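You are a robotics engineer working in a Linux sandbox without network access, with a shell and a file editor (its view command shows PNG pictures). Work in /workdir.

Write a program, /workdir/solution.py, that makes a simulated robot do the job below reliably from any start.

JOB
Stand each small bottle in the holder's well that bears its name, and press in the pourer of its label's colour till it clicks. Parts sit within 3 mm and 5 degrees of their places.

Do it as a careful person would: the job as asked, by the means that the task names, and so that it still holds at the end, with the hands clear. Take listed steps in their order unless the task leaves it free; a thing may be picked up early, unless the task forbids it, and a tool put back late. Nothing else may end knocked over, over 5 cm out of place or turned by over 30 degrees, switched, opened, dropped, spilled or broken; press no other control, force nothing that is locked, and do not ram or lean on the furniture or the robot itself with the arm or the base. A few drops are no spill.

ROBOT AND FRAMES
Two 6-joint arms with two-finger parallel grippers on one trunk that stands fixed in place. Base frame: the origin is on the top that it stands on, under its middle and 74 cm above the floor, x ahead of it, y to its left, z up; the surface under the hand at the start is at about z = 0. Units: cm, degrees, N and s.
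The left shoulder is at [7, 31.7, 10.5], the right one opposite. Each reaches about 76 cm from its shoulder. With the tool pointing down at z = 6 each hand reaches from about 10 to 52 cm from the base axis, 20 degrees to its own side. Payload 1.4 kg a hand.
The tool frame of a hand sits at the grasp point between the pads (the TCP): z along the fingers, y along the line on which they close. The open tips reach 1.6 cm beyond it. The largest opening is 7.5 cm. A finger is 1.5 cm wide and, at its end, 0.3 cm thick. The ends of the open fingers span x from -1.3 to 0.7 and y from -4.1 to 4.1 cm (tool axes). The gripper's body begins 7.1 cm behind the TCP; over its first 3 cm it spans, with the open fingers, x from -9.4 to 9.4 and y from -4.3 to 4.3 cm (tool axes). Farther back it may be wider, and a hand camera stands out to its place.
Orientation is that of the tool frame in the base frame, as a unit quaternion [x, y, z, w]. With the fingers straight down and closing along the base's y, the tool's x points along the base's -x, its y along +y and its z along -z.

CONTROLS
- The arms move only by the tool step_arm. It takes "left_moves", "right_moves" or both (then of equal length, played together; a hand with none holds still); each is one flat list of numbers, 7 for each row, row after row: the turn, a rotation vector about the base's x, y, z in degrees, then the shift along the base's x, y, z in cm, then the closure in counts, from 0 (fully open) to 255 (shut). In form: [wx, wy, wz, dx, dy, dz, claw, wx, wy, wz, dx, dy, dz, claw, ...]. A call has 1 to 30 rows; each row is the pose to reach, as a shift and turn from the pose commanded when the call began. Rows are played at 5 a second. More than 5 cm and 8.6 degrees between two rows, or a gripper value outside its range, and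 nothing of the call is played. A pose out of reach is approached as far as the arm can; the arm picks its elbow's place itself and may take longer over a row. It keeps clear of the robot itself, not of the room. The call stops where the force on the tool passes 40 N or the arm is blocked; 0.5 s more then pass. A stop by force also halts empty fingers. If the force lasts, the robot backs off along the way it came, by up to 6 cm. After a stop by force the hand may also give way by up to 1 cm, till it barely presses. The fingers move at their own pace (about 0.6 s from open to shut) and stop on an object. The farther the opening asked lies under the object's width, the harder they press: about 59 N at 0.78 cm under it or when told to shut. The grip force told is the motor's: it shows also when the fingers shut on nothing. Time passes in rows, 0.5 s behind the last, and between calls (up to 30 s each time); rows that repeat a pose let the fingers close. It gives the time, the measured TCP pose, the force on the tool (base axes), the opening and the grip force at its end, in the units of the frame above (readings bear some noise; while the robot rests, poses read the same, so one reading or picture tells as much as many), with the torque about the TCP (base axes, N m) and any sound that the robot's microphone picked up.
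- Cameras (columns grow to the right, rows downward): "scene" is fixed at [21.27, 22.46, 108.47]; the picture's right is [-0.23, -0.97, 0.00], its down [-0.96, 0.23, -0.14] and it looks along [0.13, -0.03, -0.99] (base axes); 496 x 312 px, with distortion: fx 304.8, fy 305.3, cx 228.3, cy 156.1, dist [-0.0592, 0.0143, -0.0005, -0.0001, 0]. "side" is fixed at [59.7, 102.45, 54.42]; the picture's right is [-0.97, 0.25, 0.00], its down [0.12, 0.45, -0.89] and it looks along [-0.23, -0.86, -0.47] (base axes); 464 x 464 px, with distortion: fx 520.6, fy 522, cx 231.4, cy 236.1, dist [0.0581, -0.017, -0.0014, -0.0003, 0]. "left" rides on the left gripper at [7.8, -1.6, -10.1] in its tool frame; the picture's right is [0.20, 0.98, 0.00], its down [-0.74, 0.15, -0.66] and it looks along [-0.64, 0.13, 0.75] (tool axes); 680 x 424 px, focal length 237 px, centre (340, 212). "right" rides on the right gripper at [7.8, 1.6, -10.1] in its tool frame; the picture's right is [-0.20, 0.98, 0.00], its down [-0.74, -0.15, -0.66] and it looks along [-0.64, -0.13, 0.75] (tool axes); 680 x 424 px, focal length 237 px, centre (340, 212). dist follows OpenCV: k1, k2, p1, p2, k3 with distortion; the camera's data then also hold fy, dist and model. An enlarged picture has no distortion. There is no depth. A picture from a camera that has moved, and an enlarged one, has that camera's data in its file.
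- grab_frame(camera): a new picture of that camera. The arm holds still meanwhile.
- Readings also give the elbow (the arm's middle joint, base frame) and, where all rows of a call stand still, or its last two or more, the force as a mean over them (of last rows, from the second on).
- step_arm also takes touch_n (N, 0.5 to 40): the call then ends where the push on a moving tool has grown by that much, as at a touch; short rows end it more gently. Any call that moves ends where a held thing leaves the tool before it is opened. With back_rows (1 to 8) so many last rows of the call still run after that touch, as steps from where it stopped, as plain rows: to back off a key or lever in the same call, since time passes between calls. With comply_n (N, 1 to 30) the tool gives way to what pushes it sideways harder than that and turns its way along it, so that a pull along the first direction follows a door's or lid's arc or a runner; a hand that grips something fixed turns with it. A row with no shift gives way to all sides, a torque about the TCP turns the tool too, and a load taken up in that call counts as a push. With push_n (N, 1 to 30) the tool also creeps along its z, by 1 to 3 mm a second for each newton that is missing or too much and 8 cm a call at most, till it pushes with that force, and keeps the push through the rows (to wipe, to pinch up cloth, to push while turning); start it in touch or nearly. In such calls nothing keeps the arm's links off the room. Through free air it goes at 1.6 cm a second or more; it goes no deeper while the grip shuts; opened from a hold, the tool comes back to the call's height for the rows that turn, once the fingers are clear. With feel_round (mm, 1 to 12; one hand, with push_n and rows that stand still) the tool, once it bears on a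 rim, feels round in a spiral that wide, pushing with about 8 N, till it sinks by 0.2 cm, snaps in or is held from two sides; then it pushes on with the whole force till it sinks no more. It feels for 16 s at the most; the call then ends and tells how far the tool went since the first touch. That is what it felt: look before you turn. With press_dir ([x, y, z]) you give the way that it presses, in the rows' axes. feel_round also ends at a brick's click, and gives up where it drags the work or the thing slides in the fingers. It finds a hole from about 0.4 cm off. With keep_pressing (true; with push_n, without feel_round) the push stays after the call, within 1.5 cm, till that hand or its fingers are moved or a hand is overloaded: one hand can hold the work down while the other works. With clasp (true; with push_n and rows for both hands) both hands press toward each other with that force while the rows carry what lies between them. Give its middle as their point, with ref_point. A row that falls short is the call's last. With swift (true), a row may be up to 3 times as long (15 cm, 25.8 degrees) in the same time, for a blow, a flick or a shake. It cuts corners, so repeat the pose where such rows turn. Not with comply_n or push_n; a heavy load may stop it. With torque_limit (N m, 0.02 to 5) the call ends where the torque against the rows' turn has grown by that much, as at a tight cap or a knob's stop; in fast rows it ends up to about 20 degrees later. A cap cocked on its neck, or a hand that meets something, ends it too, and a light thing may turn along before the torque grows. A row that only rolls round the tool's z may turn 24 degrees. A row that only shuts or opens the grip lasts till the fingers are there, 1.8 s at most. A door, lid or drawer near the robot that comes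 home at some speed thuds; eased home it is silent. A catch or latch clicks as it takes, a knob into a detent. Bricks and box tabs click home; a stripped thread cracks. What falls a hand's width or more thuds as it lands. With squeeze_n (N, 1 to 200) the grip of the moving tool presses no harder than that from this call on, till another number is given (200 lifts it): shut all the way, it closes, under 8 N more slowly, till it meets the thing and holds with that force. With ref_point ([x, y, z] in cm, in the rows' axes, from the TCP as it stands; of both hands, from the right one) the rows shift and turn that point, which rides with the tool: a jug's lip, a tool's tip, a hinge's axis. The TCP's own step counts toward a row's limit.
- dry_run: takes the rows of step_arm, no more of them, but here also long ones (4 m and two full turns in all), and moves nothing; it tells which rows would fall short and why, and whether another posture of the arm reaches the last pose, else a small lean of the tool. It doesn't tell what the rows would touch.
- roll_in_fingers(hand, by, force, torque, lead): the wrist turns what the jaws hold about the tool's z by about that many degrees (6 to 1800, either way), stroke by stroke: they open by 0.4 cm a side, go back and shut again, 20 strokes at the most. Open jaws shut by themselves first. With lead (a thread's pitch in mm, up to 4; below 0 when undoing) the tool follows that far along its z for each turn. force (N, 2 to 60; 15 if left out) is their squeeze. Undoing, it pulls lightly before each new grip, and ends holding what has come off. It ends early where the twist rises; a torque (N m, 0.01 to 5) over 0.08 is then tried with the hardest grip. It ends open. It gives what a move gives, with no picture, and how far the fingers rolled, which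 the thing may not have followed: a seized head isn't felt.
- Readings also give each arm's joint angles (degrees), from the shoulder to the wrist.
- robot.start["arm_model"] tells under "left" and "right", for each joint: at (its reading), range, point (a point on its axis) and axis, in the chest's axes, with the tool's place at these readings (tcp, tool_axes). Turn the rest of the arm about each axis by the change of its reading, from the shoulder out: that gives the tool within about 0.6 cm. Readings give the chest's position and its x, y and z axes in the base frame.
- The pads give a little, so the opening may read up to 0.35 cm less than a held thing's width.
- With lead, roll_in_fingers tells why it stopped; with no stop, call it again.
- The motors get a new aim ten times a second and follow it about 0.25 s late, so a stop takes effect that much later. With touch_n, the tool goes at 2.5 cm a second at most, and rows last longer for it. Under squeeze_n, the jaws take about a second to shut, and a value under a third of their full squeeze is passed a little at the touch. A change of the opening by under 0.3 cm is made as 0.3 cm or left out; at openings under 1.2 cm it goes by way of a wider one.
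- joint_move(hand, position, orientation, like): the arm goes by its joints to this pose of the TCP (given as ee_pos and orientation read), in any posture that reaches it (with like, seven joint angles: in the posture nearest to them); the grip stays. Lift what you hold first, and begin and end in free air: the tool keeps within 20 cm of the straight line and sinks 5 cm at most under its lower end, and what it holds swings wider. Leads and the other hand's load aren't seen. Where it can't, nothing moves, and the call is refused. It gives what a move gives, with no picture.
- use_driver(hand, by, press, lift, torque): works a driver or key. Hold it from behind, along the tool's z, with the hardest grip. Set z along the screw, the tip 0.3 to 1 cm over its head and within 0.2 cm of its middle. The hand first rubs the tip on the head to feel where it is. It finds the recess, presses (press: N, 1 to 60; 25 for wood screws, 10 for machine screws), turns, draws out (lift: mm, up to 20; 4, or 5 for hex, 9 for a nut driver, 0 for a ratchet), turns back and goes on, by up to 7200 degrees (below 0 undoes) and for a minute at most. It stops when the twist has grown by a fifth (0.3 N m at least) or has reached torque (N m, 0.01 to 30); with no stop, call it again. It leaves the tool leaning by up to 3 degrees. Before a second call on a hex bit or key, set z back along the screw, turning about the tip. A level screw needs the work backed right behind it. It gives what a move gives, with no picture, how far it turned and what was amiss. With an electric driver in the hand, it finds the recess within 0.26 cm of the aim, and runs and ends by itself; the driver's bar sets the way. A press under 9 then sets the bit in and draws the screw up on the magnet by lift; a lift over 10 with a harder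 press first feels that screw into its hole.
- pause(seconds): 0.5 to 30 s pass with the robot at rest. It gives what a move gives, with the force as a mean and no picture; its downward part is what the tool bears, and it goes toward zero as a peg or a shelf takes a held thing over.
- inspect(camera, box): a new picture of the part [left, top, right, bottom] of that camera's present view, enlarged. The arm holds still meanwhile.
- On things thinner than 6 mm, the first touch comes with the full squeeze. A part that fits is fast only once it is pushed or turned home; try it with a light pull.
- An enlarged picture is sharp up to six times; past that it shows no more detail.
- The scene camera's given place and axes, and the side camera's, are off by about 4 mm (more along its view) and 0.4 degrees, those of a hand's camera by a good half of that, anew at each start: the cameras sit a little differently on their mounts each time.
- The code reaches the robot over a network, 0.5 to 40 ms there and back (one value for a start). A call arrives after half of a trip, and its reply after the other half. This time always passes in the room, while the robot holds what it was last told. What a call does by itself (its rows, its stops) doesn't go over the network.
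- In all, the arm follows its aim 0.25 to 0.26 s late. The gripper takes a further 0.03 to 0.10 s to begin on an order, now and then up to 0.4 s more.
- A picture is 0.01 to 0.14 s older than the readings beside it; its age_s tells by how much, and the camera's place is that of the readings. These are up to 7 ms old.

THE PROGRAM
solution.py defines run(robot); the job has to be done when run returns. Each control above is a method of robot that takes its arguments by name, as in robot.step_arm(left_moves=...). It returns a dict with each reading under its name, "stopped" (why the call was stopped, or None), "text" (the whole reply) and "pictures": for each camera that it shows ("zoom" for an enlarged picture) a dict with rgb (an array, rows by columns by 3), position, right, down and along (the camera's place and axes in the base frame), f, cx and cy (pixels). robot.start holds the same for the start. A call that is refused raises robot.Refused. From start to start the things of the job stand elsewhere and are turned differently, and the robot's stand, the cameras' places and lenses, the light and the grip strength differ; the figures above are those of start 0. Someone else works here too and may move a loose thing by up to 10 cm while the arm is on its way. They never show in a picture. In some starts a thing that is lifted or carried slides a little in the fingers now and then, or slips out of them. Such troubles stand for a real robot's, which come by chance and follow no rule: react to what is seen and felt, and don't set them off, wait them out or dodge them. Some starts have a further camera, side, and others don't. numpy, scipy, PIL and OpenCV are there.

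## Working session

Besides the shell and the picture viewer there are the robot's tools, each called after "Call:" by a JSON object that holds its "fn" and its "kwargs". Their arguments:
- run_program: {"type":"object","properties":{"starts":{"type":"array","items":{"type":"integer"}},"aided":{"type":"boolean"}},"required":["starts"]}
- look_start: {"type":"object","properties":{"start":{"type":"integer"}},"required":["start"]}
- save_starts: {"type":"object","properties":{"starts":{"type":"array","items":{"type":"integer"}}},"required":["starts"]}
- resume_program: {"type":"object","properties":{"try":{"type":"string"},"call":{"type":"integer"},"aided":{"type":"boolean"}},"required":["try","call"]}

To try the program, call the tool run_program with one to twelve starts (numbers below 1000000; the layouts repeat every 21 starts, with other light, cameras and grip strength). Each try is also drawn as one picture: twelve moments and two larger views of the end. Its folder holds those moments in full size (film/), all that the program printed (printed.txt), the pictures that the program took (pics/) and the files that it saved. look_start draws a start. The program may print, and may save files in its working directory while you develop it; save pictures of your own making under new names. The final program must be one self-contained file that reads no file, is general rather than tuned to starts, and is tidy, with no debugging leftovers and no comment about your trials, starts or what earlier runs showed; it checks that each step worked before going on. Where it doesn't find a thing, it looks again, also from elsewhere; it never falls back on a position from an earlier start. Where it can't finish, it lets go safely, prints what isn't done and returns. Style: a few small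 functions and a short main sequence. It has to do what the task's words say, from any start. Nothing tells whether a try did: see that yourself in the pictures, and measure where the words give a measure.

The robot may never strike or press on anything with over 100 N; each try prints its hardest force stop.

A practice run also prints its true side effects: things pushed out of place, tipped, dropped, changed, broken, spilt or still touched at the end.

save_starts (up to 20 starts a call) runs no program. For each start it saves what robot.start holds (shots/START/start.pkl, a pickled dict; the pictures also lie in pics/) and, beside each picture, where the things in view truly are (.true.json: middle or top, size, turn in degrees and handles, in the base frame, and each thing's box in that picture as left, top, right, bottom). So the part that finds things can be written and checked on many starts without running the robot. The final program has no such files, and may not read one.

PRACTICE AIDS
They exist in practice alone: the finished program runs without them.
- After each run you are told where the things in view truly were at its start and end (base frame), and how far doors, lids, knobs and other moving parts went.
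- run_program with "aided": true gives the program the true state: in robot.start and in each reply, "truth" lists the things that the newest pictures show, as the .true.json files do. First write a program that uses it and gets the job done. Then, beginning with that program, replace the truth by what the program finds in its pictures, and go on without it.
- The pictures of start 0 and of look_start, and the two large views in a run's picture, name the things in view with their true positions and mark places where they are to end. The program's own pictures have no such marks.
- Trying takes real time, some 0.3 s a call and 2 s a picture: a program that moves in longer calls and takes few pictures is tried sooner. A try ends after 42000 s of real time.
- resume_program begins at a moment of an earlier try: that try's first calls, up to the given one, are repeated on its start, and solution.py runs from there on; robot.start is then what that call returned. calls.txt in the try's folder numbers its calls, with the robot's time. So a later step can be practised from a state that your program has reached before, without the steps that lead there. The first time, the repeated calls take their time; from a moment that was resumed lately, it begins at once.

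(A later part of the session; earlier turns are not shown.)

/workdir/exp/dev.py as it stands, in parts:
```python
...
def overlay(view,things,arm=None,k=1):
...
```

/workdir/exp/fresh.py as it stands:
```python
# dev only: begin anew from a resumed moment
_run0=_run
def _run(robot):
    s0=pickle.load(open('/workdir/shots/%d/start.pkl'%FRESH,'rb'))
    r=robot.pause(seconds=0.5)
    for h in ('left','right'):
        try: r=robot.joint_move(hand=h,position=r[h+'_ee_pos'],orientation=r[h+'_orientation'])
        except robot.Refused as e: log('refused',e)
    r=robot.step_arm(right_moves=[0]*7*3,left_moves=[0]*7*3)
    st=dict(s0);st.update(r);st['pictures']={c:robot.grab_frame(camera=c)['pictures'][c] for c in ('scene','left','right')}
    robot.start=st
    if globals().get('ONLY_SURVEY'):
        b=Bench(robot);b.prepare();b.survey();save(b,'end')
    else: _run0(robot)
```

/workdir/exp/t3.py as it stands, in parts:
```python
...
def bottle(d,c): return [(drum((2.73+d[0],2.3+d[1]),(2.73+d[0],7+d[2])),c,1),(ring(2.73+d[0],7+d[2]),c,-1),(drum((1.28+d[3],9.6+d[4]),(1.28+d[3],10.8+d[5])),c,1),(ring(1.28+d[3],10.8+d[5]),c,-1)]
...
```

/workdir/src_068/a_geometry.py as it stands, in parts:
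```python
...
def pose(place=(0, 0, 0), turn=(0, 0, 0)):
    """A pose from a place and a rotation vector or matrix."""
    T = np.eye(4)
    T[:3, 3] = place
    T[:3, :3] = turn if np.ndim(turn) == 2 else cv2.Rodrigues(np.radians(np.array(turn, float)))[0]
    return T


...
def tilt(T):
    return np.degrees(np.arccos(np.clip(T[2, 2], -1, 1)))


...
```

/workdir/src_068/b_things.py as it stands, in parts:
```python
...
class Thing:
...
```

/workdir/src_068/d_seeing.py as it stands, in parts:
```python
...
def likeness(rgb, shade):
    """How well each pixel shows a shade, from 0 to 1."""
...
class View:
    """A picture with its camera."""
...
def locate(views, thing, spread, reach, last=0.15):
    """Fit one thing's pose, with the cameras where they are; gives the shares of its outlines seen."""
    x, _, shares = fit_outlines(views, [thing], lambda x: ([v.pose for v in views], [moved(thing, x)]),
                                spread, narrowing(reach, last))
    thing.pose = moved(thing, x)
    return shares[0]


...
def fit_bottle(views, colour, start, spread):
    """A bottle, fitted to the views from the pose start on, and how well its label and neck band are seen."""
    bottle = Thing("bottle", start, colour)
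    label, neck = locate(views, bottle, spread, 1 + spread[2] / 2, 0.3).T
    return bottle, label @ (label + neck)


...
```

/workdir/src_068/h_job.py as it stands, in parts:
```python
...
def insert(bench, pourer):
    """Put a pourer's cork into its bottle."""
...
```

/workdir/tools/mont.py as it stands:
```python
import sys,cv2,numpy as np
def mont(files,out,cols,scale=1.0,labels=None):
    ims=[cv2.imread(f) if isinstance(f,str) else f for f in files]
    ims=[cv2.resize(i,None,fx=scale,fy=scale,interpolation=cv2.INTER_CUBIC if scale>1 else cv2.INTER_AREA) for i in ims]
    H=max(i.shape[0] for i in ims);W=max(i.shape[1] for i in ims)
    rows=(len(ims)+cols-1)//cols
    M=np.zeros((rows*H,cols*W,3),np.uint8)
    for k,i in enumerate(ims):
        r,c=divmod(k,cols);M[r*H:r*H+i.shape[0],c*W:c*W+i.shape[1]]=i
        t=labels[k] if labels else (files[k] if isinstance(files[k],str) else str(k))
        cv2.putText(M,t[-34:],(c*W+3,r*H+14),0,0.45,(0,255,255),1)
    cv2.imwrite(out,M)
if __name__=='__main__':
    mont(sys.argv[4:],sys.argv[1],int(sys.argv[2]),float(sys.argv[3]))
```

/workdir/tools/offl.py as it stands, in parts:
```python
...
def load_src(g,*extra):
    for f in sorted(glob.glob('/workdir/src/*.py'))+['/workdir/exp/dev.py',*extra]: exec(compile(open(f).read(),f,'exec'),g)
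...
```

```bash
cd /workdir; python3 tools/mont.py v/m.jpg 3 0.62 runs/071_start254/pics/{234_left,238_left,244_left,235_zoom,239_zoom,245_zoom}.png; cat tools/build.sh; ls exp | head -100
```

```text
#!/bin/bash
# build.sh [extra files...]  -> solution.py
cd /workdir; cat src/*.py "$@" > solution.py; python3 -m py_compile solution.py && wc -l solution.py
dev.py
e1.py
e10.py
e2.py
e3.py
e4.py
e5.py
e6.py
e7.py
e8.py
e9.py
flip.pkl
force.py
fresh.py
fresh162.py
fresh232.py
freshN.py
leaf.pkl
lib0.py
r1.py
setup.py
spout.pkl
state.py
t1.py
t10.py
t11.py
t12.py
t13.py
t14.py
t15.py
t16.py
t17.py
t18.py
t19.py
t2.py
t20.py
t21.py
t22.py
t23.py
t24.py
t25.py
t26.py
t27.py
t28.py
t29.py
t3.py
t30.py
t31.py
t32.py
t33.py
t34.py
t35.py
t36.py
t37.py
t38.py
t39.py
t4.py
t40.py
t41.py
t42.py
t43.py
t44.py
t45.py
t46.py
t47.py
t48.py
t49.py
t5.py
t50.py
t51.py
t52.py
t6.py
t60.py
t61.py
t62.py
t63.py
t64.py
t65.py
t66.py
t67.py
t68.py
t69.py
t7.py
t70.py
t71.py
t72.py
t73.py
t74.py
t75.py
t76.py
t77.py
t78.py
t79.py
t8.py
t80.py
t81.py
t82.py
t83.py
t84.py
t85.py
```

View /workdir/v/m.jpg

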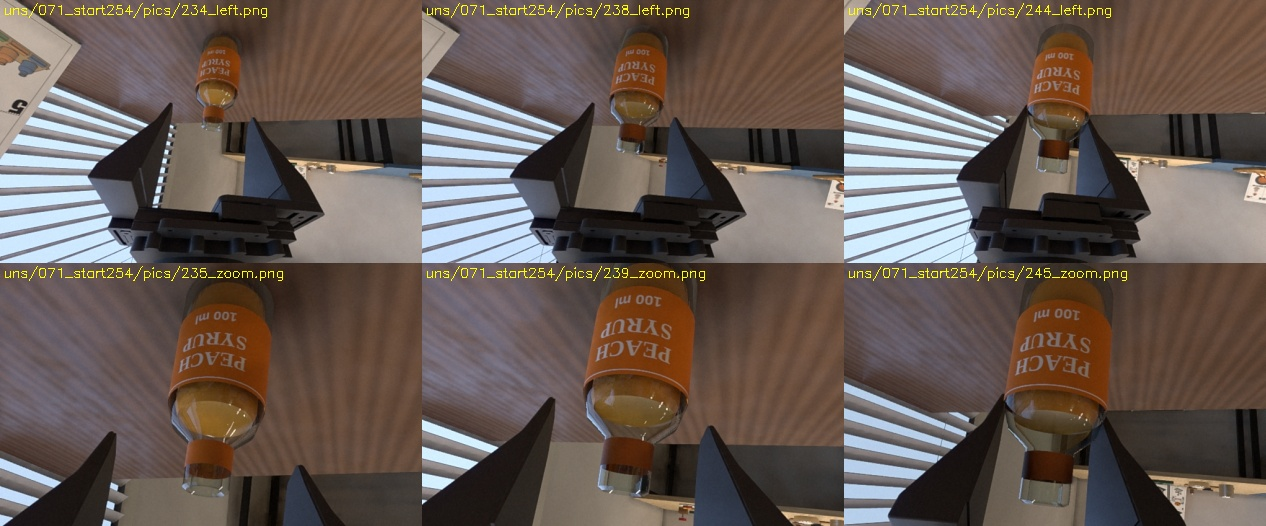

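```bash
cd /workdir; cat exp/dev.py; echo -----; cat exp/trace.py; echo -----; cat exp/fresh232.py; echo ------; cat tools/fresh.py; ls tools; ls runs/071_start254; sed -n 150,200p runs/071_start254/calls.txt | tr '\n' ';'
```

```text
# ---- dev helpers
import time, pickle, os
np.set_printoptions(precision=2,suppress=True,linewidth=170)
NAMES=dict(zip(('spiced','peach','basil','cacao'),COLOURS))
COUNT=[0]
def overlay(view,things,arm=None,k=1):
    im=cv2.resize(((view.rgb[...,::-1]/255)**.75*255).astype(np.uint8),None,fx=k,fy=k)
    for t in things:
        T=arm.tool()@t.pose if arm is not None and t is arm.load else t.pose
        for X,_,form,_ in outlines(t):
            L=apply(inv(view.pose)@T,X)
            if L[:,2].min()<1: continue
            h=view.pixels(L);A,B,_=borders(L,h,form);h=(h+.5)*k-.5
            for a,b in zip(h[A],h[B]):
                if np.abs(a).max()<5000 and np.abs(b).max()<5000:
                    for u in np.arange(0,1,6/max(norm(b-a),6)): cv2.circle(im,tuple(np.rint(a+u*(b-a)).astype(int)),0,(0,255,255),-1)
    return im
def dump(tag,views,things,arm=None):
    for i,v in enumerate(views):
        cv2.imwrite(f'd{COUNT[0]:03d}_{tag}_{i}.jpg',overlay(v,things,arm))
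    COUNT[0]+=1
def true_things(reply):
    out={}
    for t in reply['truth']:
        n=t['name'].split()
        if n[-1]=='bottle': out['bottle',NAMES[n[0]]]=t
        elif n[-1]=='pourer': out['pourer',n[0]]=t
        else: out[n[-1],None]=t
    return out
def tell(arm,tag):
    r=arm.reply
    extra={k:v for k,v in r.items() if not k.startswith(('left_','right_','chest')) and k not in('text','pictures','truth','t','stopped') and 'allow' not in k}
    print(f'{tag:14s} t={r["t"]} tool',arm.tool()[:3,3],'aim-q',arm.aim-arm.q,'F',arm.force,'open',arm.opening,extra or '')
class Counting:
    def __init__(s,r): s.r=r;s.n=0;s.pics=0;s.truth=None;s.seen=[];s.start=r.start;s.Refused=r.Refused;s.log=[]
    def __getattr__(s,k):
        f=getattr(s.r,k)
        def g(**kw):
            s.n+=1;s.pics+=k in('grab_frame','inspect');rep=f(**kw)
            if 'truth' in rep: s.truth=rep['truth'];s.seen=list({t['name']:t for t in s.seen+rep['truth']}.values())
            return rep
        return g
def save(bench,tag):
    r=bench.robot;bench.robot=bench.arm.robot=None;o=bench.overview;bench.overview=freeze([o])[0];rep=bench.arm.reply;bench.arm.reply={k:v for k,v in rep.items() if k!='pictures'}
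    plain=lambda t:(t.kind,t.pose,t.colour)
    d=dict(arm={k:v for k,v in bench.arm.__dict__.items() if k!='load'},load=bench.arm.load and (bench.arm.load.kind,bench.arm.load.colour),fixed=[plain(t) for t in bench.fixed],loose={k:plain(t) for k,t in bench.loose.items()},
       rest={k:v for k,v in bench.__dict__.items() if k not in('arm','fixed','loose','holder','top','views','tries')})
    pickle.dump(d,open(f'state{r.n}.pkl','wb'));bench.robot=bench.arm.robot=r;bench.overview=o
    globals().get('log',print)('saved',r.n,tag)
def restore(robot,f):
    d=pickle.load(open(f,'rb')) if isinstance(f,str) else pickle.loads(f);b=Bench.__new__(Bench);b.__dict__.update(d['rest']);b.robot=robot;b.views=[];b.__dict__.setdefault('misses',Counter());b.tries=Counter();b.__dict__.setdefault('patience',20)
    v=View.__new__(View);v.__dict__.update(b.overview);v.clear=np.ones(v.rgb.shape[:2],np.uint8);b.overview=v
    b.arm=Arm.__new__(Arm);b.arm.__dict__.update(d['arm']);b.arm.robot=robot
    if robot is None: b.arm.admits=lambda tool:True
    b.fixed=[Thing(*t) for t in d['fixed']];b.holder=[t for t in b.fixed if t.kind=='holder'][0];b.loose={k:Thing(*t) for k,t in d['loose'].items()};b.arm.load=d['load'] and b.loose[d['load']]
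    return b
def freeze(views):
    return [dict(v.__dict__,blurred={},clear=None) for v in views]
-----
LOG=open('log.txt','w');LOOKS=open('looks.pkl','wb')
def log(*a): print(*a,file=LOG,flush=True)
_look=look
def look(arm,views,spreads,*a,**k):
    import sys;fr=sys._getframe(1);bench=fr.f_locals.get('bench')
    if len(views)>1:
        pickle.dump(dict(id=COUNT[0],by=fr.f_code.co_name,pics=arm.robot.pics,tool=arm.tool(),lens=arm.lens,q=arm.q,opening=arm.opening,views=[{k:v for k,v in w.__dict__.items() if k not in('rgb','blurred','clear')} for w in views],
           things=[(t.kind,t.pose,t.colour,spreads[t],t is arm.load) for t in spreads],args=a,truth=arm.robot.truth),LOOKS);LOOKS.flush()
    d0=arm.tool();p0={t:t.pose for t in spreads};sh,cov=_look(arm,views,spreads,*a,**k)
    log(f' look d{COUNT[0]:03d} hand',gap(d0,arm.tool()),*[f'| {t.kind[0]}{t.colour[0] if t.kind in("bottle","pourer") else ""} {sh[t].max(0)[:3] if t.kind!="holder" else sh[t].sum().round(1)} {gap(p0[t],t.pose) if spreads[t] is not None and spreads[t][3]>.15 else ""}' for t in spreads])
    if len(views)>1: dump('look',views[-1:],list(spreads),arm)
    else: COUNT[0]+=1
    return sh,cov
_play=Arm.play
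def play(arm,aims,**k):
    try: _play(arm,aims,**k)
    finally:
        r=arm.reply;extra={k:v for k,v in r.items() if not k.startswith(('left_','right_','chest')) and k not in('text','pictures','truth','t') and v and 'allow' not in k}
        log(f'{arm.robot.n} t={r["t"]} n{len(aims)} held',arm.held()[:3,3],'aim-q',arm.aim-arm.q,'F',arm.force,'op',arm.opening,extra or '')
Arm.play=play
def traced(f,keep=False):
    def g(*a,**k):
        t=time.time();log('>>',f.__name__,*[x for x in a if isinstance(x,Thing)])
        if keep: save(a[0],f.__name__)
        try: r=f(*a,**k)
        except Setback as e: log('!!',f.__name__,e);raise
        log('<<',f.__name__,f'{time.time()-t:.1f}s',r if np.isscalar(r) else (r.width,r.cost) if isinstance(r,Grip) else '');return r
    g.__name__=f.__name__
    return g
for n_ in ('reach_for','take','bring','line_up','lower','feed','let_go','calibrate'): globals()[n_]=traced(globals()[n_])
for n_ in ('set_aside','turn_round','stand','insert','press','back_out'): globals()[n_]=traced(globals()[n_],True)
_tour=Bench.tour
def tour(b,*a):
    vs=_tour(b,*a)
    pickle.dump(dict(id=COUNT[0],by='tour',pics=b.robot.pics,views=[{k:v for k,v in w.__dict__.items() if k not in('rgb','blurred','clear')} for w in vs],fixed=[(t.kind,t.pose,t.colour) for t in b.fixed],base=b.arm.base,truth=b.robot.seen),LOOKS);LOOKS.flush();b.robot.seen=[]
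    return vs
Bench.tour=tour
_survey=Bench.survey
def survey(b,*a):
    t=time.time();_survey(b,*a);log(f'== survey {time.time()-t:.0f}s',*[f'| {x} {x.middle().round(1)} {tilt(x.pose):.0f}' for x in b.loose.values()])
Bench.survey=survey
_run=run
def run(robot):
    t=time.time();robot=Counting(robot)
    try:
        if 'STATE' in globals():
            b=restore(robot,STATE);robot.n=RESUME;globals().get('resumed',work)(b)
        else: _run(robot)
    except Exception as e:
        import traceback;log(traceback.format_exc());print('CRASH',repr(e))
    finally: log(f'== end {time.time()-t:.0f}s {robot.n} calls')
-----
# dev only: begin anew from a resumed moment
_run0=_run
def _run(robot):
    s0={'arm_model': {'left': {'at': [0.58, 25.11, 0.0, 76.25, 79.26, 89.31, 0.68], 'range': [[-148.0, 173.0], [-88.0, 118.0], [0.0, 0.0], [2.0, 175.0], [-88.0, 88.0], [2.0, 178.0], [-118.0, 118.0]], 'point': [[6.0, 30.0, -4.09], [8.0, 29.98, 0.0], [8.0, 29.98, 0.0], [19.2, 29.86, 23.91], [44.4, 29.61, 24.97], [48.27, 29.58, 17.53], [44.28, 29.57, 14.04]], 'axis': [[0.0, 0.0, -1.0], [0.01, 1.0, 0.0], [0.0, 0.0, 0.0], [0.01, 1.0, 0.0], [0.01, 1.0, 0.0], [0.9999, -0.01, -0.0107], [0.0109, 0.012, 0.9999]], 'slides': [False, False, False, False, False, False, False], 'tcp': [39.74, 29.41, 0.99], 'tool_axes': [[-0.9999, -0.0018, 0.0109], [-0.0019, 0.9999, -0.012], [-0.0109, -0.012, -0.9999]]}, 'right': {'at': [-52.59, 3.29, 0.0, 102.08, 75.24, 90.51, -51.8], 'range': [[-148.0, 173.0], [-88.0, 118.0], [0.0, 0.0], [2.0, 175.0], [-88.0, 88.0], [2.0, 178.0], [-118.0, 118.0]], 'point': [[6.0, -30.0, -4.09], [7.22, -31.59, 0.0], [7.22, -31.59, 0.0], [8.14, -32.79, 26.36], [23.45, -52.82, 25.65], [25.8, -55.9, 18.21], [23.36, -52.75, 14.72]], 'axis': [[0.0, 0.0, 1.0], [0.7944, 0.6075, 0.0], [0.0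, 0.0, 0.0], [0.7944, 0.6075, 0.0], [0.7944, 0.6075, 0.0], [-0.6074, 0.7943, 0.0108], [-0.0137, 0.0032, -0.9999]], 'slides': [False, False, False, False, False, False, False], 'tcp': [18.78, -52.65, 1.68], 'tool_axes': [[-0.9998, 0.0139, 0.0137], [0.0139, 0.9999, 0.003], [-0.0137, 0.0032, -0.9999]]}}, 'chest position': [-0.0, 0.02, 10.51]}
    r=robot.pause(seconds=0.5)
    for h in ('left','right'):
        try: r=robot.joint_move(hand=h,position=r[h+'_ee_pos'],orientation=r[h+'_orientation'])
        except robot.Refused as e: log('refused',e)
    if RELEASE:
        r=robot.step_arm(right_moves=[0,0,0,0,0,0,78]*5)
        back=-Rotation.from_quat(r['right_orientation']).as_matrix()[:,2]
        r=robot.step_arm(right_moves=[v for k in (1,2,3,4,5,6,7,7) for v in (0,0,0,*(back*k+[0,0,.1*k]),78)])
        robot.grab_frame(camera='right')
    r=robot.step_arm(right_moves=[0]*7*3,left_moves=[0]*7*3)
    st=dict(s0);st.update(r);st['pictures']={c:robot.grab_frame(camera=c)['pictures'][c] for c in ('scene','left','right')}
    robot.start=st
    if globals().get('ONLY_SURVEY'):
        b=Bench(robot);b.prepare();b.survey();save(b,'end')
    else:
        b=Bench(robot);b.prepare();b.arm.clicks.append(b.well('blue')[:3,3])
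        b.loose={('bottle',c):Thing('bottle',b.well(c),c) for c in COLOURS};b.loose['pourer','blue']=Thing('pourer',b.well('blue')@SEAT,'blue')
        work(b);print(list(undone(b)))
------
import sys,pickle
s=pickle.load(open('/workdir/shots/%s/start.pkl'%sys.argv[1],'rb'))
t=open('exp/fresh.py').read().replace("pickle.load(open('/workdir/shots/%d/start.pkl'%FRESH,'rb'))",repr({k:s[k] for k in('arm_model','chest position')}))
open('exp/freshN.py','w').write(t)
build.sh
embed.py
fresh.py
kin0.py
memmon.sh
mont.py
offl.py
replay.py
seg.sh
sub.py
sum.sh
util.py
calls.txt
film
film.png
pics
printed.txt
solution.py
150 182.8 s dry_run;151 182.8 s dry_run;152 182.9 s dry_run;153 183.4 s dry_run;154 183.4 s dry_run;155 183.9 s dry_run;156 185.9 s step_arm;157 192.6 s step_arm;158 192.7 s grab_frame;159 192.7 s inspect;160 194.4 s step_arm;161 196.7 s step_arm;162 198.7 s step_arm;163 200.8 s step_arm;164 200.8 s grab_frame;165 200.9 s inspect;166 203.3 s step_arm;167 205.4 s step_arm;168 207.6 s step_arm;169 209.3 s step_arm;170 212.7 s step_arm;171 212.7 s grab_frame;172 212.8 s inspect;173 215.9 s step_arm;174 216.0 s grab_frame;175 216.0 s inspect;176 218.1 s step_arm;177 220.2 s step_arm;178 220.2 s grab_frame;179 220.3 s inspect;180 222.5 s step_arm;181 224.5 s step_arm;182 226.4 s step_arm;183 228.4 s step_arm;184 230.3 s step_arm;185 232.3 s step_arm;186 234.2 s step_arm;187 235.6 s step_arm;188 235.6 s grab_frame;189 235.6 s inspect;190 236.9 s step_arm;191 238.6 s step_arm;192 241.2 s step_arm;193 241.2 s grab_frame;194 241.2 s inspect;195 241.5 s dry_run;196 241.5 s dry_run;197 241.7 s dry_run;198 241.7 s dry_run;199 241.9 s dry_run;200 242.0 s dry_run;
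```

```bash
cd /workdir; cat tools/offl.py | head -40; cat runs/071_start254/pics/244_left.json; echo; cat runs/071_start254/pics/245_zoom.json; echo; cat tools/sub.py; cat tools/replay.py | head -60; ls exp | tail -30 | tr '\n' ' '
```

```text
import glob,pickle,json
from tools.util import *
def load_src(g,*extra):
    for f in sorted(glob.glob('/workdir/src/*.py'))+['/workdir/exp/dev.py',*extra]: exec(compile(open(f).read(),f,'exec'),g)
def thaw(g,ds):
    out=[]
    for d in ds:
        v=g['View'].__new__(g['View']);v.__dict__.update(d);v.rgb=d['rgb'].astype(np.float32)/255;v.blurred={};v.clear=np.ones(v.rgb.shape[:2],np.uint8);out.append(v)
    return out
def load_survey(g,f):
    d=pickle.load(open(f,'rb'));vs=thaw(g,d['views']);th=[g['Thing'](*t) for t in d['things']]
    sc=[v for v in vs if v.pose[2,3]>80];h=g['Thing']('holder',th[0].pose,th[0].colour);g['locate'](sc,h,(1,1,1,.01,.01,.01),.6,.15)
    for v in sc: v.pose[:3,3]-=h.pose[:3,3]-th[0].pose[:3,3]
    s=int(f.split('start')[-1].split('/')[0]);s=28 if s%21==7 else s%21
    T=g['true_things']({'truth':[x for f in glob.glob(f'shots/{s}/pics/*.true.json') for x in json.load(open(f))['things']]})
    return d,vs,th,T
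def crops(g,vs,x,r=6,n=160,extra=()):
    out=[]
    for v in vs:
        p=g['apply'](x.pose,(0,0,4));L=g['apply'](np.linalg.inv(v.pose),p);uv=v.project(p)
        if L[2]<3 or not v.holds(uv): continue
        k=n/2/(r*v.f[0]/L[2]);M=np.array([[k,0,n/2-k*uv[0]],[0,k,n/2-k*uv[1]]])
        im=cv2.warpAffine((v.rgb[...,::-1]**.75*255).astype(np.uint8),M,(n,n),flags=cv2.INTER_CUBIC)
        for X,*_ in g['outlines'](x)+list(extra):
            h=cv2.convexHull((v.project(g['apply'](x.pose,X))@M[:,:2].T+M[:,2]).astype(np.float32))[:,0]
            for a,b in zip(h,np.roll(h,-1,0)):
                for u in np.arange(0,1,5/max(np.linalg.norm(b-a),5)): cv2.circle(im,tuple(np.rint(a+u*(b-a)).astype(int)),0,(0,255,255),-1)
        if x.kind=='pourer':
            for u in v.project(g['apply'](x.pose,g['SPOUT']))@M[:,:2].T+M[:,2]: cv2.circle(im,tuple(np.rint(u).astype(int)),1,(255,0,255),-1)
        out.append(im)
    return out
{"position": [51.75, 37.45, 16.08], "right": [-0.3692, 0.9221, -0.1157], "down": [0.1493, 0.1817, 0.9719], "along": [0.9172, 0.3417, -0.2047], "f": 237.0, "cx": 340.0, "cy": 212.0, "age_s": 0.023}
{"position": [51.74, 37.45, 16.07], "right": [-0.3693, 0.922, -0.1155], "down": [0.1501, 0.1819, 0.9718], "along": [0.9171, 0.3417, -0.2055], "f": 388.0, "cx": 331.0, "cy": 281.6, "age_s": 0.04}
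def sub(f,a,b,n=1):
    f=f if '/' in f else __import__('glob').glob(f'/workdir/src/{f}*.py')[0]
    s=open(f).read();assert s.count(a)>=1,(f,a);open(f,'w').write(s.replace(a,b) if n==0 else s.replace(a,b,n))
def between(f,a,b,new):
    f=f if '/' in f else __import__('glob').glob(f'/workdir/src/{f}*.py')[0]
    s=open(f).read();i=s.index(a);j=s.index(b,i) if b else len(s);open(f,'w').write(s[:i]+new+s[j:])
import pickle,glob,os,cv2,numpy as np
OFF={'056_start187':1}
def records(run):
    f=open(run+'/looks.pkl','rb');pics=[p for p in sorted(glob.glob(run+'/pics/*.png'),key=lambda s:int(os.path.basename(s).split('_')[0])) if not os.path.basename(p).startswith('000_')][OFF.get(os.path.basename(run),0):];out=[]
    while True:
        try: r=pickle.load(f)
        except EOFError: break
        r['files']=pics[r['pics']-len(r['views']):r['pics']];r['run']=run;out.append(r)
    return out
def build(g,r):
    vs=[]
    for d,f in zip(r['views'],r['files']):
        v=g['View'].__new__(g['View']);v.__dict__.update(d);v.rgb=cv2.imread(f)[...,::-1].copy();v.blurred={};v.clear=np.ones(v.rgb.shape[:2],np.uint8);vs.append(v)
    class A:
        lens=r['lens'];drift=np.eye(4);load=None;opening=r['opening']
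        def tool(s): return r['tool']@s.drift
        def held(s): return s.tool()@s.load.pose if s.load else s.tool()
    a=A();sp={}
    for k,p,c,s,l in r['things']:
        t=g['Thing'](k,p.copy(),c);sp[t]=s
        if l: a.load=t
    return a,vs,sp
def centre(g,a,t):
    return g['apply'](a.held() if t is a.load else t.pose,(0,0,4.0 if t.kind=='pourer' else 5.9))
t61.py t62.py t63.py t64.py t65.py t66.py t67.py t68.py t69.py t7.py t70.py t71.py t72.py t73.py t74.py t75.py t76.py t77.py t78.py t79.py t8.py t80.py t81.py t82.py t83.py t84.py t85.py t9.py trace.py vis0.py 
```

```bash
cd /workdir; cat > exp/t86.py <<'EOF'
import sys,json,glob,numpy as np,cv2
sys.path.insert(0,'/workdir')
from tools.offl import load_src
g={};load_src(g);globals().update({k:v for k,v in g.items() if not k.startswith('__')})
def V(n):
    d=json.load(open(f'runs/071_start254/pics/{n}.json'));d['rgb']=cv2.imread(f'runs/071_start254/pics/{n}.png')[...,::-1].copy();return View(d)
out=[]
for a,b,z in (('234_left','235_zoom',0),('238_left','239_zoom',0),('244_left','245_zoom',4.4)):
    vs=[V(a),V(b)];vs[1].pose=vs[0].pose
    best=[]
    for dx in np.arange(-2,2.1,1):
      for dz in (-1.5,-0.75,0,0.75,1.5):
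        for dy in (-1,0,1):
            t,s=fit_bottle(vs,'orange',pose((63.2+dx,41.3+dy,z+dz)),(1,1,1,2,2,2));best.append((s,t))
    best.sort(key=lambda p:-p[0])
    for s,t in best[:4]:
        sh=locate(vs,Thing('bottle',t.pose,'orange'),(0.3,0.3,0.3,1,1,1),1.0,0.1)
        print(a,round(s,2),t.pose[:3,3],round(tilt(t.pose),1),sh.ravel())
    out.append(overlay(vs[1],[best[0][1]]))
    like=likeness(np.float32(vs[1].rgb)/255,'orange');out.append(cv2.cvtColor(np.uint8(like*255),cv2.COLOR_GRAY2BGR))
cv2.imwrite('v/m.jpg',cv2.resize(np.vstack([np.hstack(out[i:i+2]) for i in (0,2,4)]),None,fx=.85,fy=.85))
EOF
python3 - < exp/t86.py
```

```text
234_left 1.85 [63.38 41.63  0.43] 0.8 [0.62 0.72 0.75 0.7 ]
234_left 1.84 [63.37 41.63  0.44] 0.9 [0.62 0.72 0.74 0.7 ]
234_left 1.84 [63.37 41.63  0.44] 0.9 [0.62 0.72 0.74 0.7 ]
234_left 1.84 [63.37 41.63  0.44] 0.9 [0.62 0.72 0.74 0.7 ]
238_left 2.07 [63.28 41.85  0.4 ] 1.2 [0.74 0.61 0.77 0.61]
238_left 2.05 [63.28 41.85  0.4 ] 1.2 [0.75 0.61 0.77 0.61]
238_left 2.04 [63.28 41.85  0.4 ] 1.2 [0.75 0.61 0.77 0.61]
238_left 2.04 [63.28 41.85  0.39] 1.2 [0.75 0.61 0.77 0.61]
244_left 2.53 [63.43 41.93  5.  ] 2.1 [0.8  0.61 0.81 0.49]
244_left 2.53 [63.43 41.93  5.  ] 2.1 [0.8  0.61 0.81 0.49]
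244_left 2.51 [63.43 41.93  5.  ] 2.1 [0.8  0.61 0.81 0.49]
244_left 2.51 [63.43 41.93  5.  ] 2.1 [0.8  0.61 0.81 0.49]
```

View /workdir/v/m.jpg

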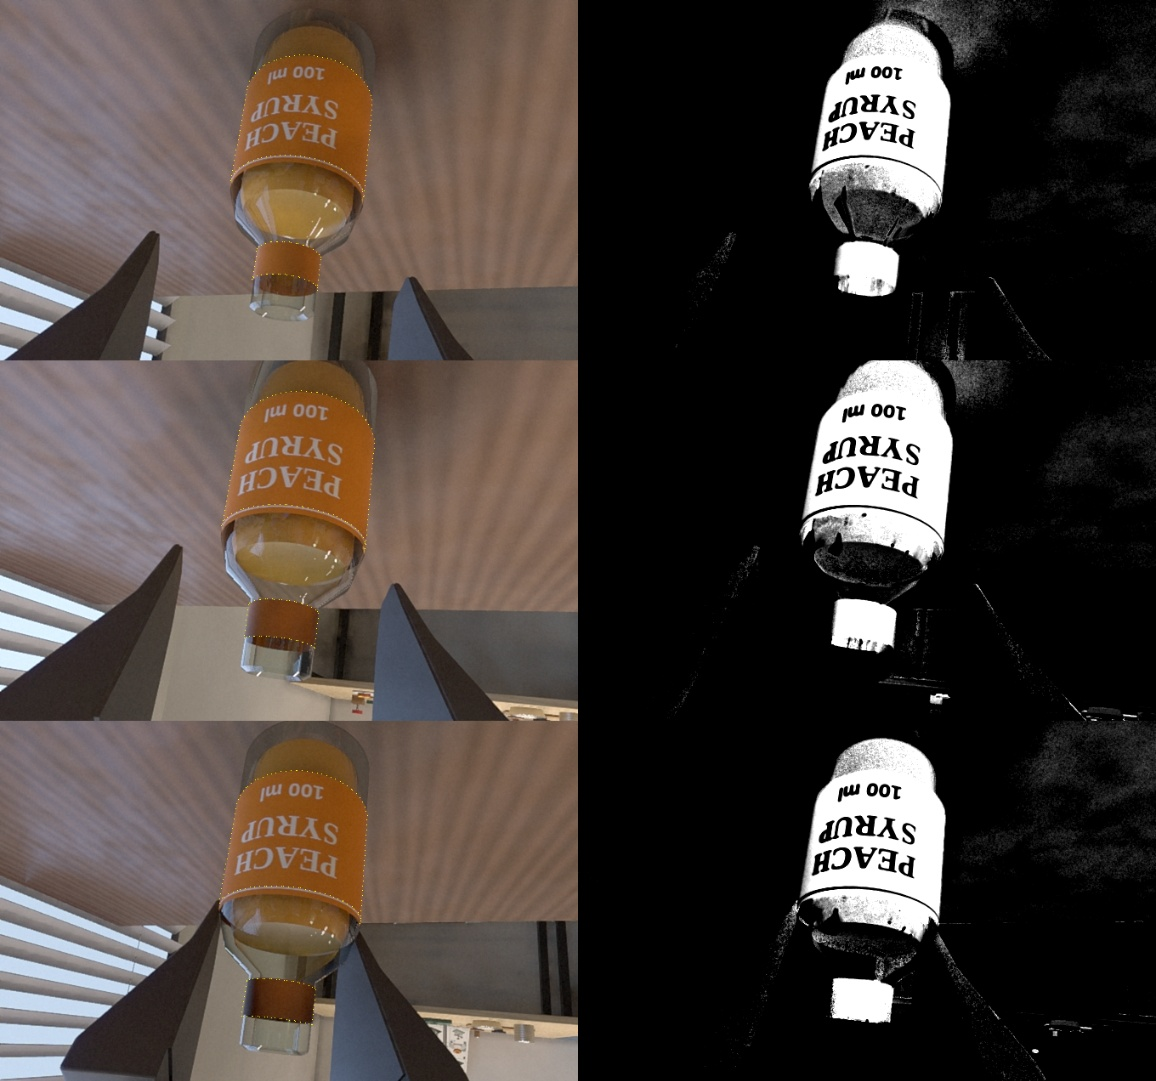

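```bash
cd /workdir; cat > exp/stop254.py <<'EOF'
_stand=stand
class Enough(Exception): pass
def stand(bench,bottle):
    _stand(bench,bottle)
    if bottle.colour=='orange': raise Enough()
stand.__name__='stand'
EOF
tools/build.sh exp/dev.py exp/trace.py exp/stop254.py
```

```text
1690 solution.py
```

Call:
{"fn": "run_program", "kwargs": {"starts": [254,233], "aided": true}}

```text
start 254: the program ran to its end; ended at 290 s after 232 calls; force stops 0; side effects: none; picture: runs/072_start254/film.png
truly, at the start (base frame, cm): spiced rum bottle middle [66.3, 28.5, 5.9], turned 54.0 degrees; peach syrup bottle middle [63.2, 41.3, 5.9], turned -58.0 degrees; basil syrup bottle middle [42.4, 5.1, 5.9], turned 121.0 degrees; cacao syrup bottle middle [26.9, 36.2, 5.9], turned 122.0 degrees; blue pourer middle [20.2, 21.8, 1.5], turned 86.0 degrees; orange pourer middle [38.4, 41.3, 1.5], turned -124.0 degrees; green pourer middle [23.7, 12.4, 1.5], turned 103.0 degrees; red pourer middle [29.7, -4.7, 1.5], turned -144.0 degrees; pourer block middle [31.1, 25.5, 1.4], turned -135.0 degrees; leaflet middle [63.2, 0.0, 13.3], turned -138.0 degrees
truly, at the end (base frame, cm): spiced rum bottle middle [68.8, 27.5, 2.7], turned 110.0 degrees; peach syrup bottle middle [42.9, 19.6, 6.9], turned -77.0 degrees; basil syrup bottle middle [42.4, 5.1, 5.9], turned 121.0 degrees; cacao syrup bottle middle [26.9, 36.2, 5.9], turned 122.0 degrees; blue pourer middle [20.2, 21.8, 1.5], turned 86.0 degrees; orange pourer middle [38.4, 41.3, 1.5], turned -124.0 degrees; green pourer middle [19.5, -5.9, 1.5], turned -73.0 degrees; red pourer middle [18.7, 10.6, 1.5], turned -45.0 degrees; pourer block middle [31.1, 25.5, 1.4], turned -135.0 degrees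; leaflet middle [63.2, 0.0, 13.3], turned -138.0 degrees
Setback: the arm was stopped: stopped in row 8 (left hand): the held thing left the tool; the commanded pose is now the measured one.
CRASH Enough()

start 233: the program ran to its end; ended at 276 s after 256 calls; force stops 0; side effects: none; picture: runs/072_start233/film.png
truly, at the start (base frame, cm): spiced rum bottle middle [66.3, 28.5, 5.9], turned 54.0 degrees; peach syrup bottle middle [63.2, 41.3, 5.9], turned -58.0 degrees; basil syrup bottle middle [42.4, 5.1, 5.9], turned 121.0 degrees; cacao syrup bottle middle [26.9, 36.2, 5.9], turned 122.0 degrees; blue pourer middle [20.2, 21.8, 1.5], turned 86.0 degrees; orange pourer middle [38.4, 41.3, 1.5], turned -124.0 degrees; green pourer middle [23.7, 12.4, 1.5], turned 103.0 degrees; red pourer middle [29.7, -4.7, 1.5], turned -144.0 degrees; pourer block middle [31.1, 25.5, 1.4], turned -135.0 degrees; leaflet middle [63.2, 0.0, 13.3], turned -138.0 degrees
truly, at the end (base frame, cm): spiced rum bottle middle [48.9, 25.6, 6.9], turned 54.0 degrees; peach syrup bottle middle [42.9, 19.6, 6.9], turned -55.0 degrees; basil syrup bottle middle [42.4, 5.1, 5.9], turned 121.0 degrees; cacao syrup bottle middle [26.9, 36.2, 5.9], turned 122.0 degrees; blue pourer middle [20.2, 21.8, 1.5], turned 86.0 degrees; orange pourer middle [38.4, 41.3, 1.5], turned -124.0 degrees; green pourer middle [19.5, -6.0, 1.5], turned -75.0 degrees; red pourer middle [19.8, 9.6, 1.5], turned 138.0 degrees; pourer block middle [31.1, 25.5, 1.4], turned -135.0 degrees; leaflet middle [63.2, 0.0, 13.3], turned -138.0 degrees
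CRASH Enough()
```

```bash
cd /workdir; for s in 254 233; do echo == $s; grep -n -A28 '>> stand orange' runs/072_start$s/log.txt | cut -c1-230; done; grep -n -E '^(>>|!!|==|saved)' runs/072_start254/log.txt | cut -c1-330
```

```text
== 254
168:>> stand orange bottle
169-saved 193 stand
170->> take orange bottle
171->> reach_for orange bottle
172-194 t=236.1 n5 held [29.59 14.43 24.25] aim-q [ 0.08  0.35 -0.46 -0.67 -0.24 -0.57] F [-0.63  0.88 -1.25] op 7.5 
173-195 t=241.0 n21 held [59.16 39.56 13.74] aim-q [ 0.19  1.3  -0.96 -0.71 -0.11  0.61] F [-4.  -1.8 -1.9] op 7.5 
174- look d041 hand [ 0.02 -0.03  0.12 -0.39 -0.06  0.01] | h 0.0  | bo [0.75 0.7 ] [-0.16  0.32 -0.    0.6   0.05 -0.  ]
175-198 t=242.8 n5 held [59.2  39.54 13.87] aim-q [ 0.19  1.26 -0.89 -0.72 -0.11  0.61] F [-3.4  -0.87 -1.32] op 7.5 
176-199 t=245.0 n8 held [62.18 40.1   8.91] aim-q [-0.45  1.72 -1.74 -0.22  0.64  0.63] F [-3.4 -0.4 -2. ] op 7.5 
177- look d042 hand [-0.01  0.12 -0.02 -0.06  0.11  0.03] | h 0.0  | bo [0.76 0.53] [ 0.03 -0.15  0.    0.11 -0.16 -0.  ]
178-202 t=247.3 n8 held [62.83 40.03  9.28] aim-q [-0.36  1.   -0.05 -0.13 -0.97 -0.82] F [-0.6  0.9  1. ] op 7.5 
179-203 t=249.4 n8 held [62.18 39.62  8.31] aim-q [-0.26  0.98  0.26  0.82 -0.67  0.58] F [-1.   1.3  0.5] op 7.5 
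180-204 t=251.6 n8 held [62.27 39.8   8.78] aim-q [-0.26  0.92 -0.64  0.19  0.72 -0.74] F [-2.5  0.2 -0.4] op 7.5 
181-205 t=253.9 n9 held [63.46 40.18  6.72] aim-q [-0.26  1.15 -0.1  -1.48  0.62 -0.42] F [-4.6 -0.4 -0.4] op 7.5 
182-206 t=255.9 n7 held [63.96 40.23  6.81] aim-q [-0.26  1.05  0.64 -0.69  0.62  0.6 ] F [-1.6 -0.4  0.9] op 7.5 
183-207 t=258.0 n8 held [63.6  40.12  6.51] aim-q [-0.2   1.1   0.31  1.01  0.5   0.4 ] F [-1.   1.   1.3] op 7.5 
184-<< reach_for 16.9s (5.4, 0.2)
185-208 t=259.8 n5 held [63.49 40.13  6.43] aim-q [-0.24  1.07  0.31  0.73  0.49  0.3 ] F [-2.33 -0.14  1.12] op 5.31 
186-209 t=262.3 n10 held [63.85 40.23  4.6 ] aim-q [-0.16  0.12 -0.92 -1.32  0.42  0.3 ] F [-5.3 -0.7 -4.3] op 5.31 
187- look d043 hand [ 0. -0.  0.  0. -0.  0.] | h 0.0  | bo [0.84 0.76] [ 0.07  0.04  0.   -0.37  0.37 -0.33]
188-<< take 22.5s 
189->> bring
190-212 t=266.5 n16 held [43.93 18.31  5.05] aim-q [-0.2  -2.1   0.31 -2.85 -0.64 -0.8 ] F [ 2.2 -0.7 -1.7] op 5.31 
191-<< bring 4.4s 
192->> feed ('blue', 'orange', 'green', 'red') holder
193->> line_up ('blue', 'orange', 'green', 'red') holder
194- look d044 hand [ 0.03  0.12 -0.04 -0.17 -0.03  0.19] | h 9.2  | bo [0.74 0.47] [-0.04  0.    0.02  0.09 -0.34 -0.37]
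195-215 t=268.4 n5 held [43.83 18.54  4.12] aim-q [-0.23 -1.77  0.   -2.4   0.66 -0.33] F [ 1.8  0.  -1.7] op 5.31 
196-216 t=270.3 n7 held [43.65 18.53  3.99] aim-q [-0.22 -1.81 -0.1  -0.99  0.57  0.66] F [ 1.3  0.2 -2.8] op 5.31 
== 233
164:>> stand orange bottle
165-saved 216 stand
166->> take orange bottle
167->> reach_for orange bottle
168-217 t=221.7 n5 held [44.01 25.43 13.8 ] aim-q [-0.31 -1.17 -0.91  0.95  0.67  0.72] F [ 0.2   0.66 -1.34] op 7.49 
169-218 t=224.8 n12 held [57.92 40.12 11.97] aim-q [ 0.39  1.48 -1.42  1.45 -0.8  -0.7 ] F [-1.9 -1.1 -0.9] op 7.49 
170- look d038 hand [ 0.04 -0.03  0.09 -0.36 -0.01 -0.01] | h 0.0  | bo [0.79 0.7 ] [-0.28  0.3  -0.    0.56 -0.03  0.  ]
171-221 t=226.5 n5 held [57.9  39.96 12.04] aim-q [ 0.39  1.45 -1.39  1.44 -0.8  -0.7 ] F [-2.06 -0.65 -0.46] op 7.49 
172-222 t=228.6 n8 held [61.18 40.77  8.23] aim-q [-0.12  1.4  -1.02 -0.85  0.81  0.65] F [-4.6 -0.9 -2. ] op 7.49 
173-223 t=230.5 n7 held [61.4  40.99  8.57] aim-q [-0.13  1.32 -0.76 -0.78  0.84  0.55] F [-5.  -1.  -0.4] op 7.49 
174- look d039 hand [-0.01  0.09  0.02  0.01  0.1   0.08] | h 0.0  | bo [0.8  0.55] [ 0.02 -0.12 -0.   -0.   -0.16 -0.01]
175-226 t=232.9 n9 held [62.65 41.13  6.39] aim-q [-0.12  1.23 -0.67 -1.24 -0.63  0.45] F [-4.3 -1.7 -1. ] op 7.49 
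176-227 t=234.8 n7 held [62.97 41.21  6.64] aim-q [-0.1   1.16 -0.82 -0.7  -0.56 -0.7 ] F [-1.7 -0.3 -0.8] op 7.49 
177-<< reach_for 11.0s (5.4, 0.2)
178-228 t=236.6 n5 held [63.06 41.19  6.67] aim-q [-0.08  1.11 -0.76 -0.53 -0.42 -0.41] F [-3.88 -0.81 -0.11] op 5.32 
179-229 t=238.9 n9 held [62.77 41.17  4.28] aim-q [-0.05  0.04 -0.8  -1.35 -0.44 -0.41] F [-6.2 -0.9 -4.4] op 5.32 
180- look d040 hand [ 0.  0. -0.  0.  0.  0.] | h 0.0  | bo [0.83 0.74] [-0.03  0.05  0.01 -0.41  0.23 -0.15]
181-<< take 15.9s 
182->> bring
183-232 t=244.8 n22 held [43.74 19.    5.8 ] aim-q [ 0.67 -2.16  0.16 -2.41  0.95  0.7 ] F [ 2.4 -1.7 -2. ] op 5.32 
184-<< bring 6.5s 
185->> feed ('blue', 'orange', 'green', 'red') holder
186->> line_up ('blue', 'orange', 'green', 'red') holder
187- look d041 hand [-0.   -0.15 -0.03 -0.48 -0.12 -0.42] | h 6.7  | bo [0.81 0.69] [-0.    0.04 -0.   -0.53 -0.03 -0.37]
188-235 t=246.9 n7 held [43.29 19.38  4.19] aim-q [ 0.59  0.29  0.08 -2.2  -0.46 -0.54] F [-0.6 -0.2 -2.1] op 5.32 
189-236 t=249.0 n8 held [42.95 19.48  3.91] aim-q [ 0.33  0.1   0.02 -0.76 -0.19  0.69] F [-0.6  0.8 -2.2] op 5.32 
190-237 t=250.9 n7 held [42.9  19.47  3.87] aim-q [ 0.28  0.09 -0.   -0.87 -0.17  0.65] F [-1.3 -0.1 -2.2] op 5.32 
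191-238 t=253.1 n8 held [42.85 19.38  3.92] aim-q [ 0.32 -2.12 -0.02 -1.   -0.05  0.6 ] F [ 1.5 -1.  -3.4] op 5.32 
192-239 t=255.0 n7 held [42.95 19.43  4.07] aim-q [ 0.3  -1.95 -0.02 -2.28 -0.06 -0.55] F [ 2.1 -0.8 -2.1] op 5.32 
5:>> calibrate ('blue', 'orange', 'green', 'red') holder
41:== survey 44s | None block [31.9 24.3 -0. ] 0 | blue bottle [67.  27.3  6. ] 0 | orange bottle [63.9 40.1  6. ] 0 | green bottle [43.2  4.1  6. ] 0 | red bottle [27.7 35.   6. ] 0 | blue pourer [19.8 20.8  1.7] 90 | orange pourer [40.2 39.5  1.6] 90 | green pourer [23.2 11.   1.5] 90 | red pourer [31.2 -6.7  1.4] 90
42:>> set_aside green pourer
43:saved 61 set_aside
44:>> take green pourer
45:>> reach_for green pourer
57:>> bring
62:>> lower
67:>> let_go
75:>> set_aside red pourer
76:saved 109 set_aside
77:>> take red pourer
78:>> reach_for red pourer
90:>> bring
95:>> lower
99:>> let_go
107:>> stand blue bottle
108:saved 142 stand
109:>> take blue bottle
110:>> reach_for blue bottle
123:>> bring
125:!! bring the arm was stopped: stopped in row 8 (left hand): the held thing left the tool; the commanded pose is now the measured one
126:!! stand the arm was stopped: stopped in row 8 (left hand): the held thing left the tool; the commanded pose is now the measured one
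127:>> back_out
128:saved 156 back_out
150:== survey 48s | None block [31.9 24.3 -0. ] 0 | blue bottle [69.7 26.3  2.7] 89 | orange bottle [63.8 40.1  6. ] 0 | green bottle [43.2  4.1  6. ] 0 | red bottle [27.7 35.   6. ] 0 | blue pourer [19.8 20.8  1.6] 90 | orange pourer [40.2 39.5  1.6] 90 | green pourer [19.1 -7.3  1.5] 90 | red pourer [20.2 10.3  1.6] 90
151:>> set_aside blue bottle
152:saved 193 set_aside
153:>> take blue bottle
154:>> reach_for blue bottle
155:!! reach_for there is no way to reach the blue bottle
156:!! take there is no way to reach the blue bottle
157:!! set_aside there is no way to reach the blue bottle
158:>> turn_round blue bottle
159:saved 193 turn_round
160:>> set_aside blue bottle
161:saved 193 set_aside
162:>> take blue bottle
163:>> reach_for blue bottle
164:!! reach_for there is no way to reach the blue bottle
165:!! take there is no way to reach the blue bottle
166:!! set_aside there is no way to reach the blue bottle
167:!! turn_round there is no way to reach the blue bottle
168:>> stand orange bottle
169:saved 193 stand
170:>> take orange bottle
171:>> reach_for orange bottle
189:>> bring
192:>> feed ('blue', 'orange', 'green', 'red') holder
193:>> line_up ('blue', 'orange', 'green', 'red') holder
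199:>> lower
209:>> let_go
235:== end 320s 232 calls
```

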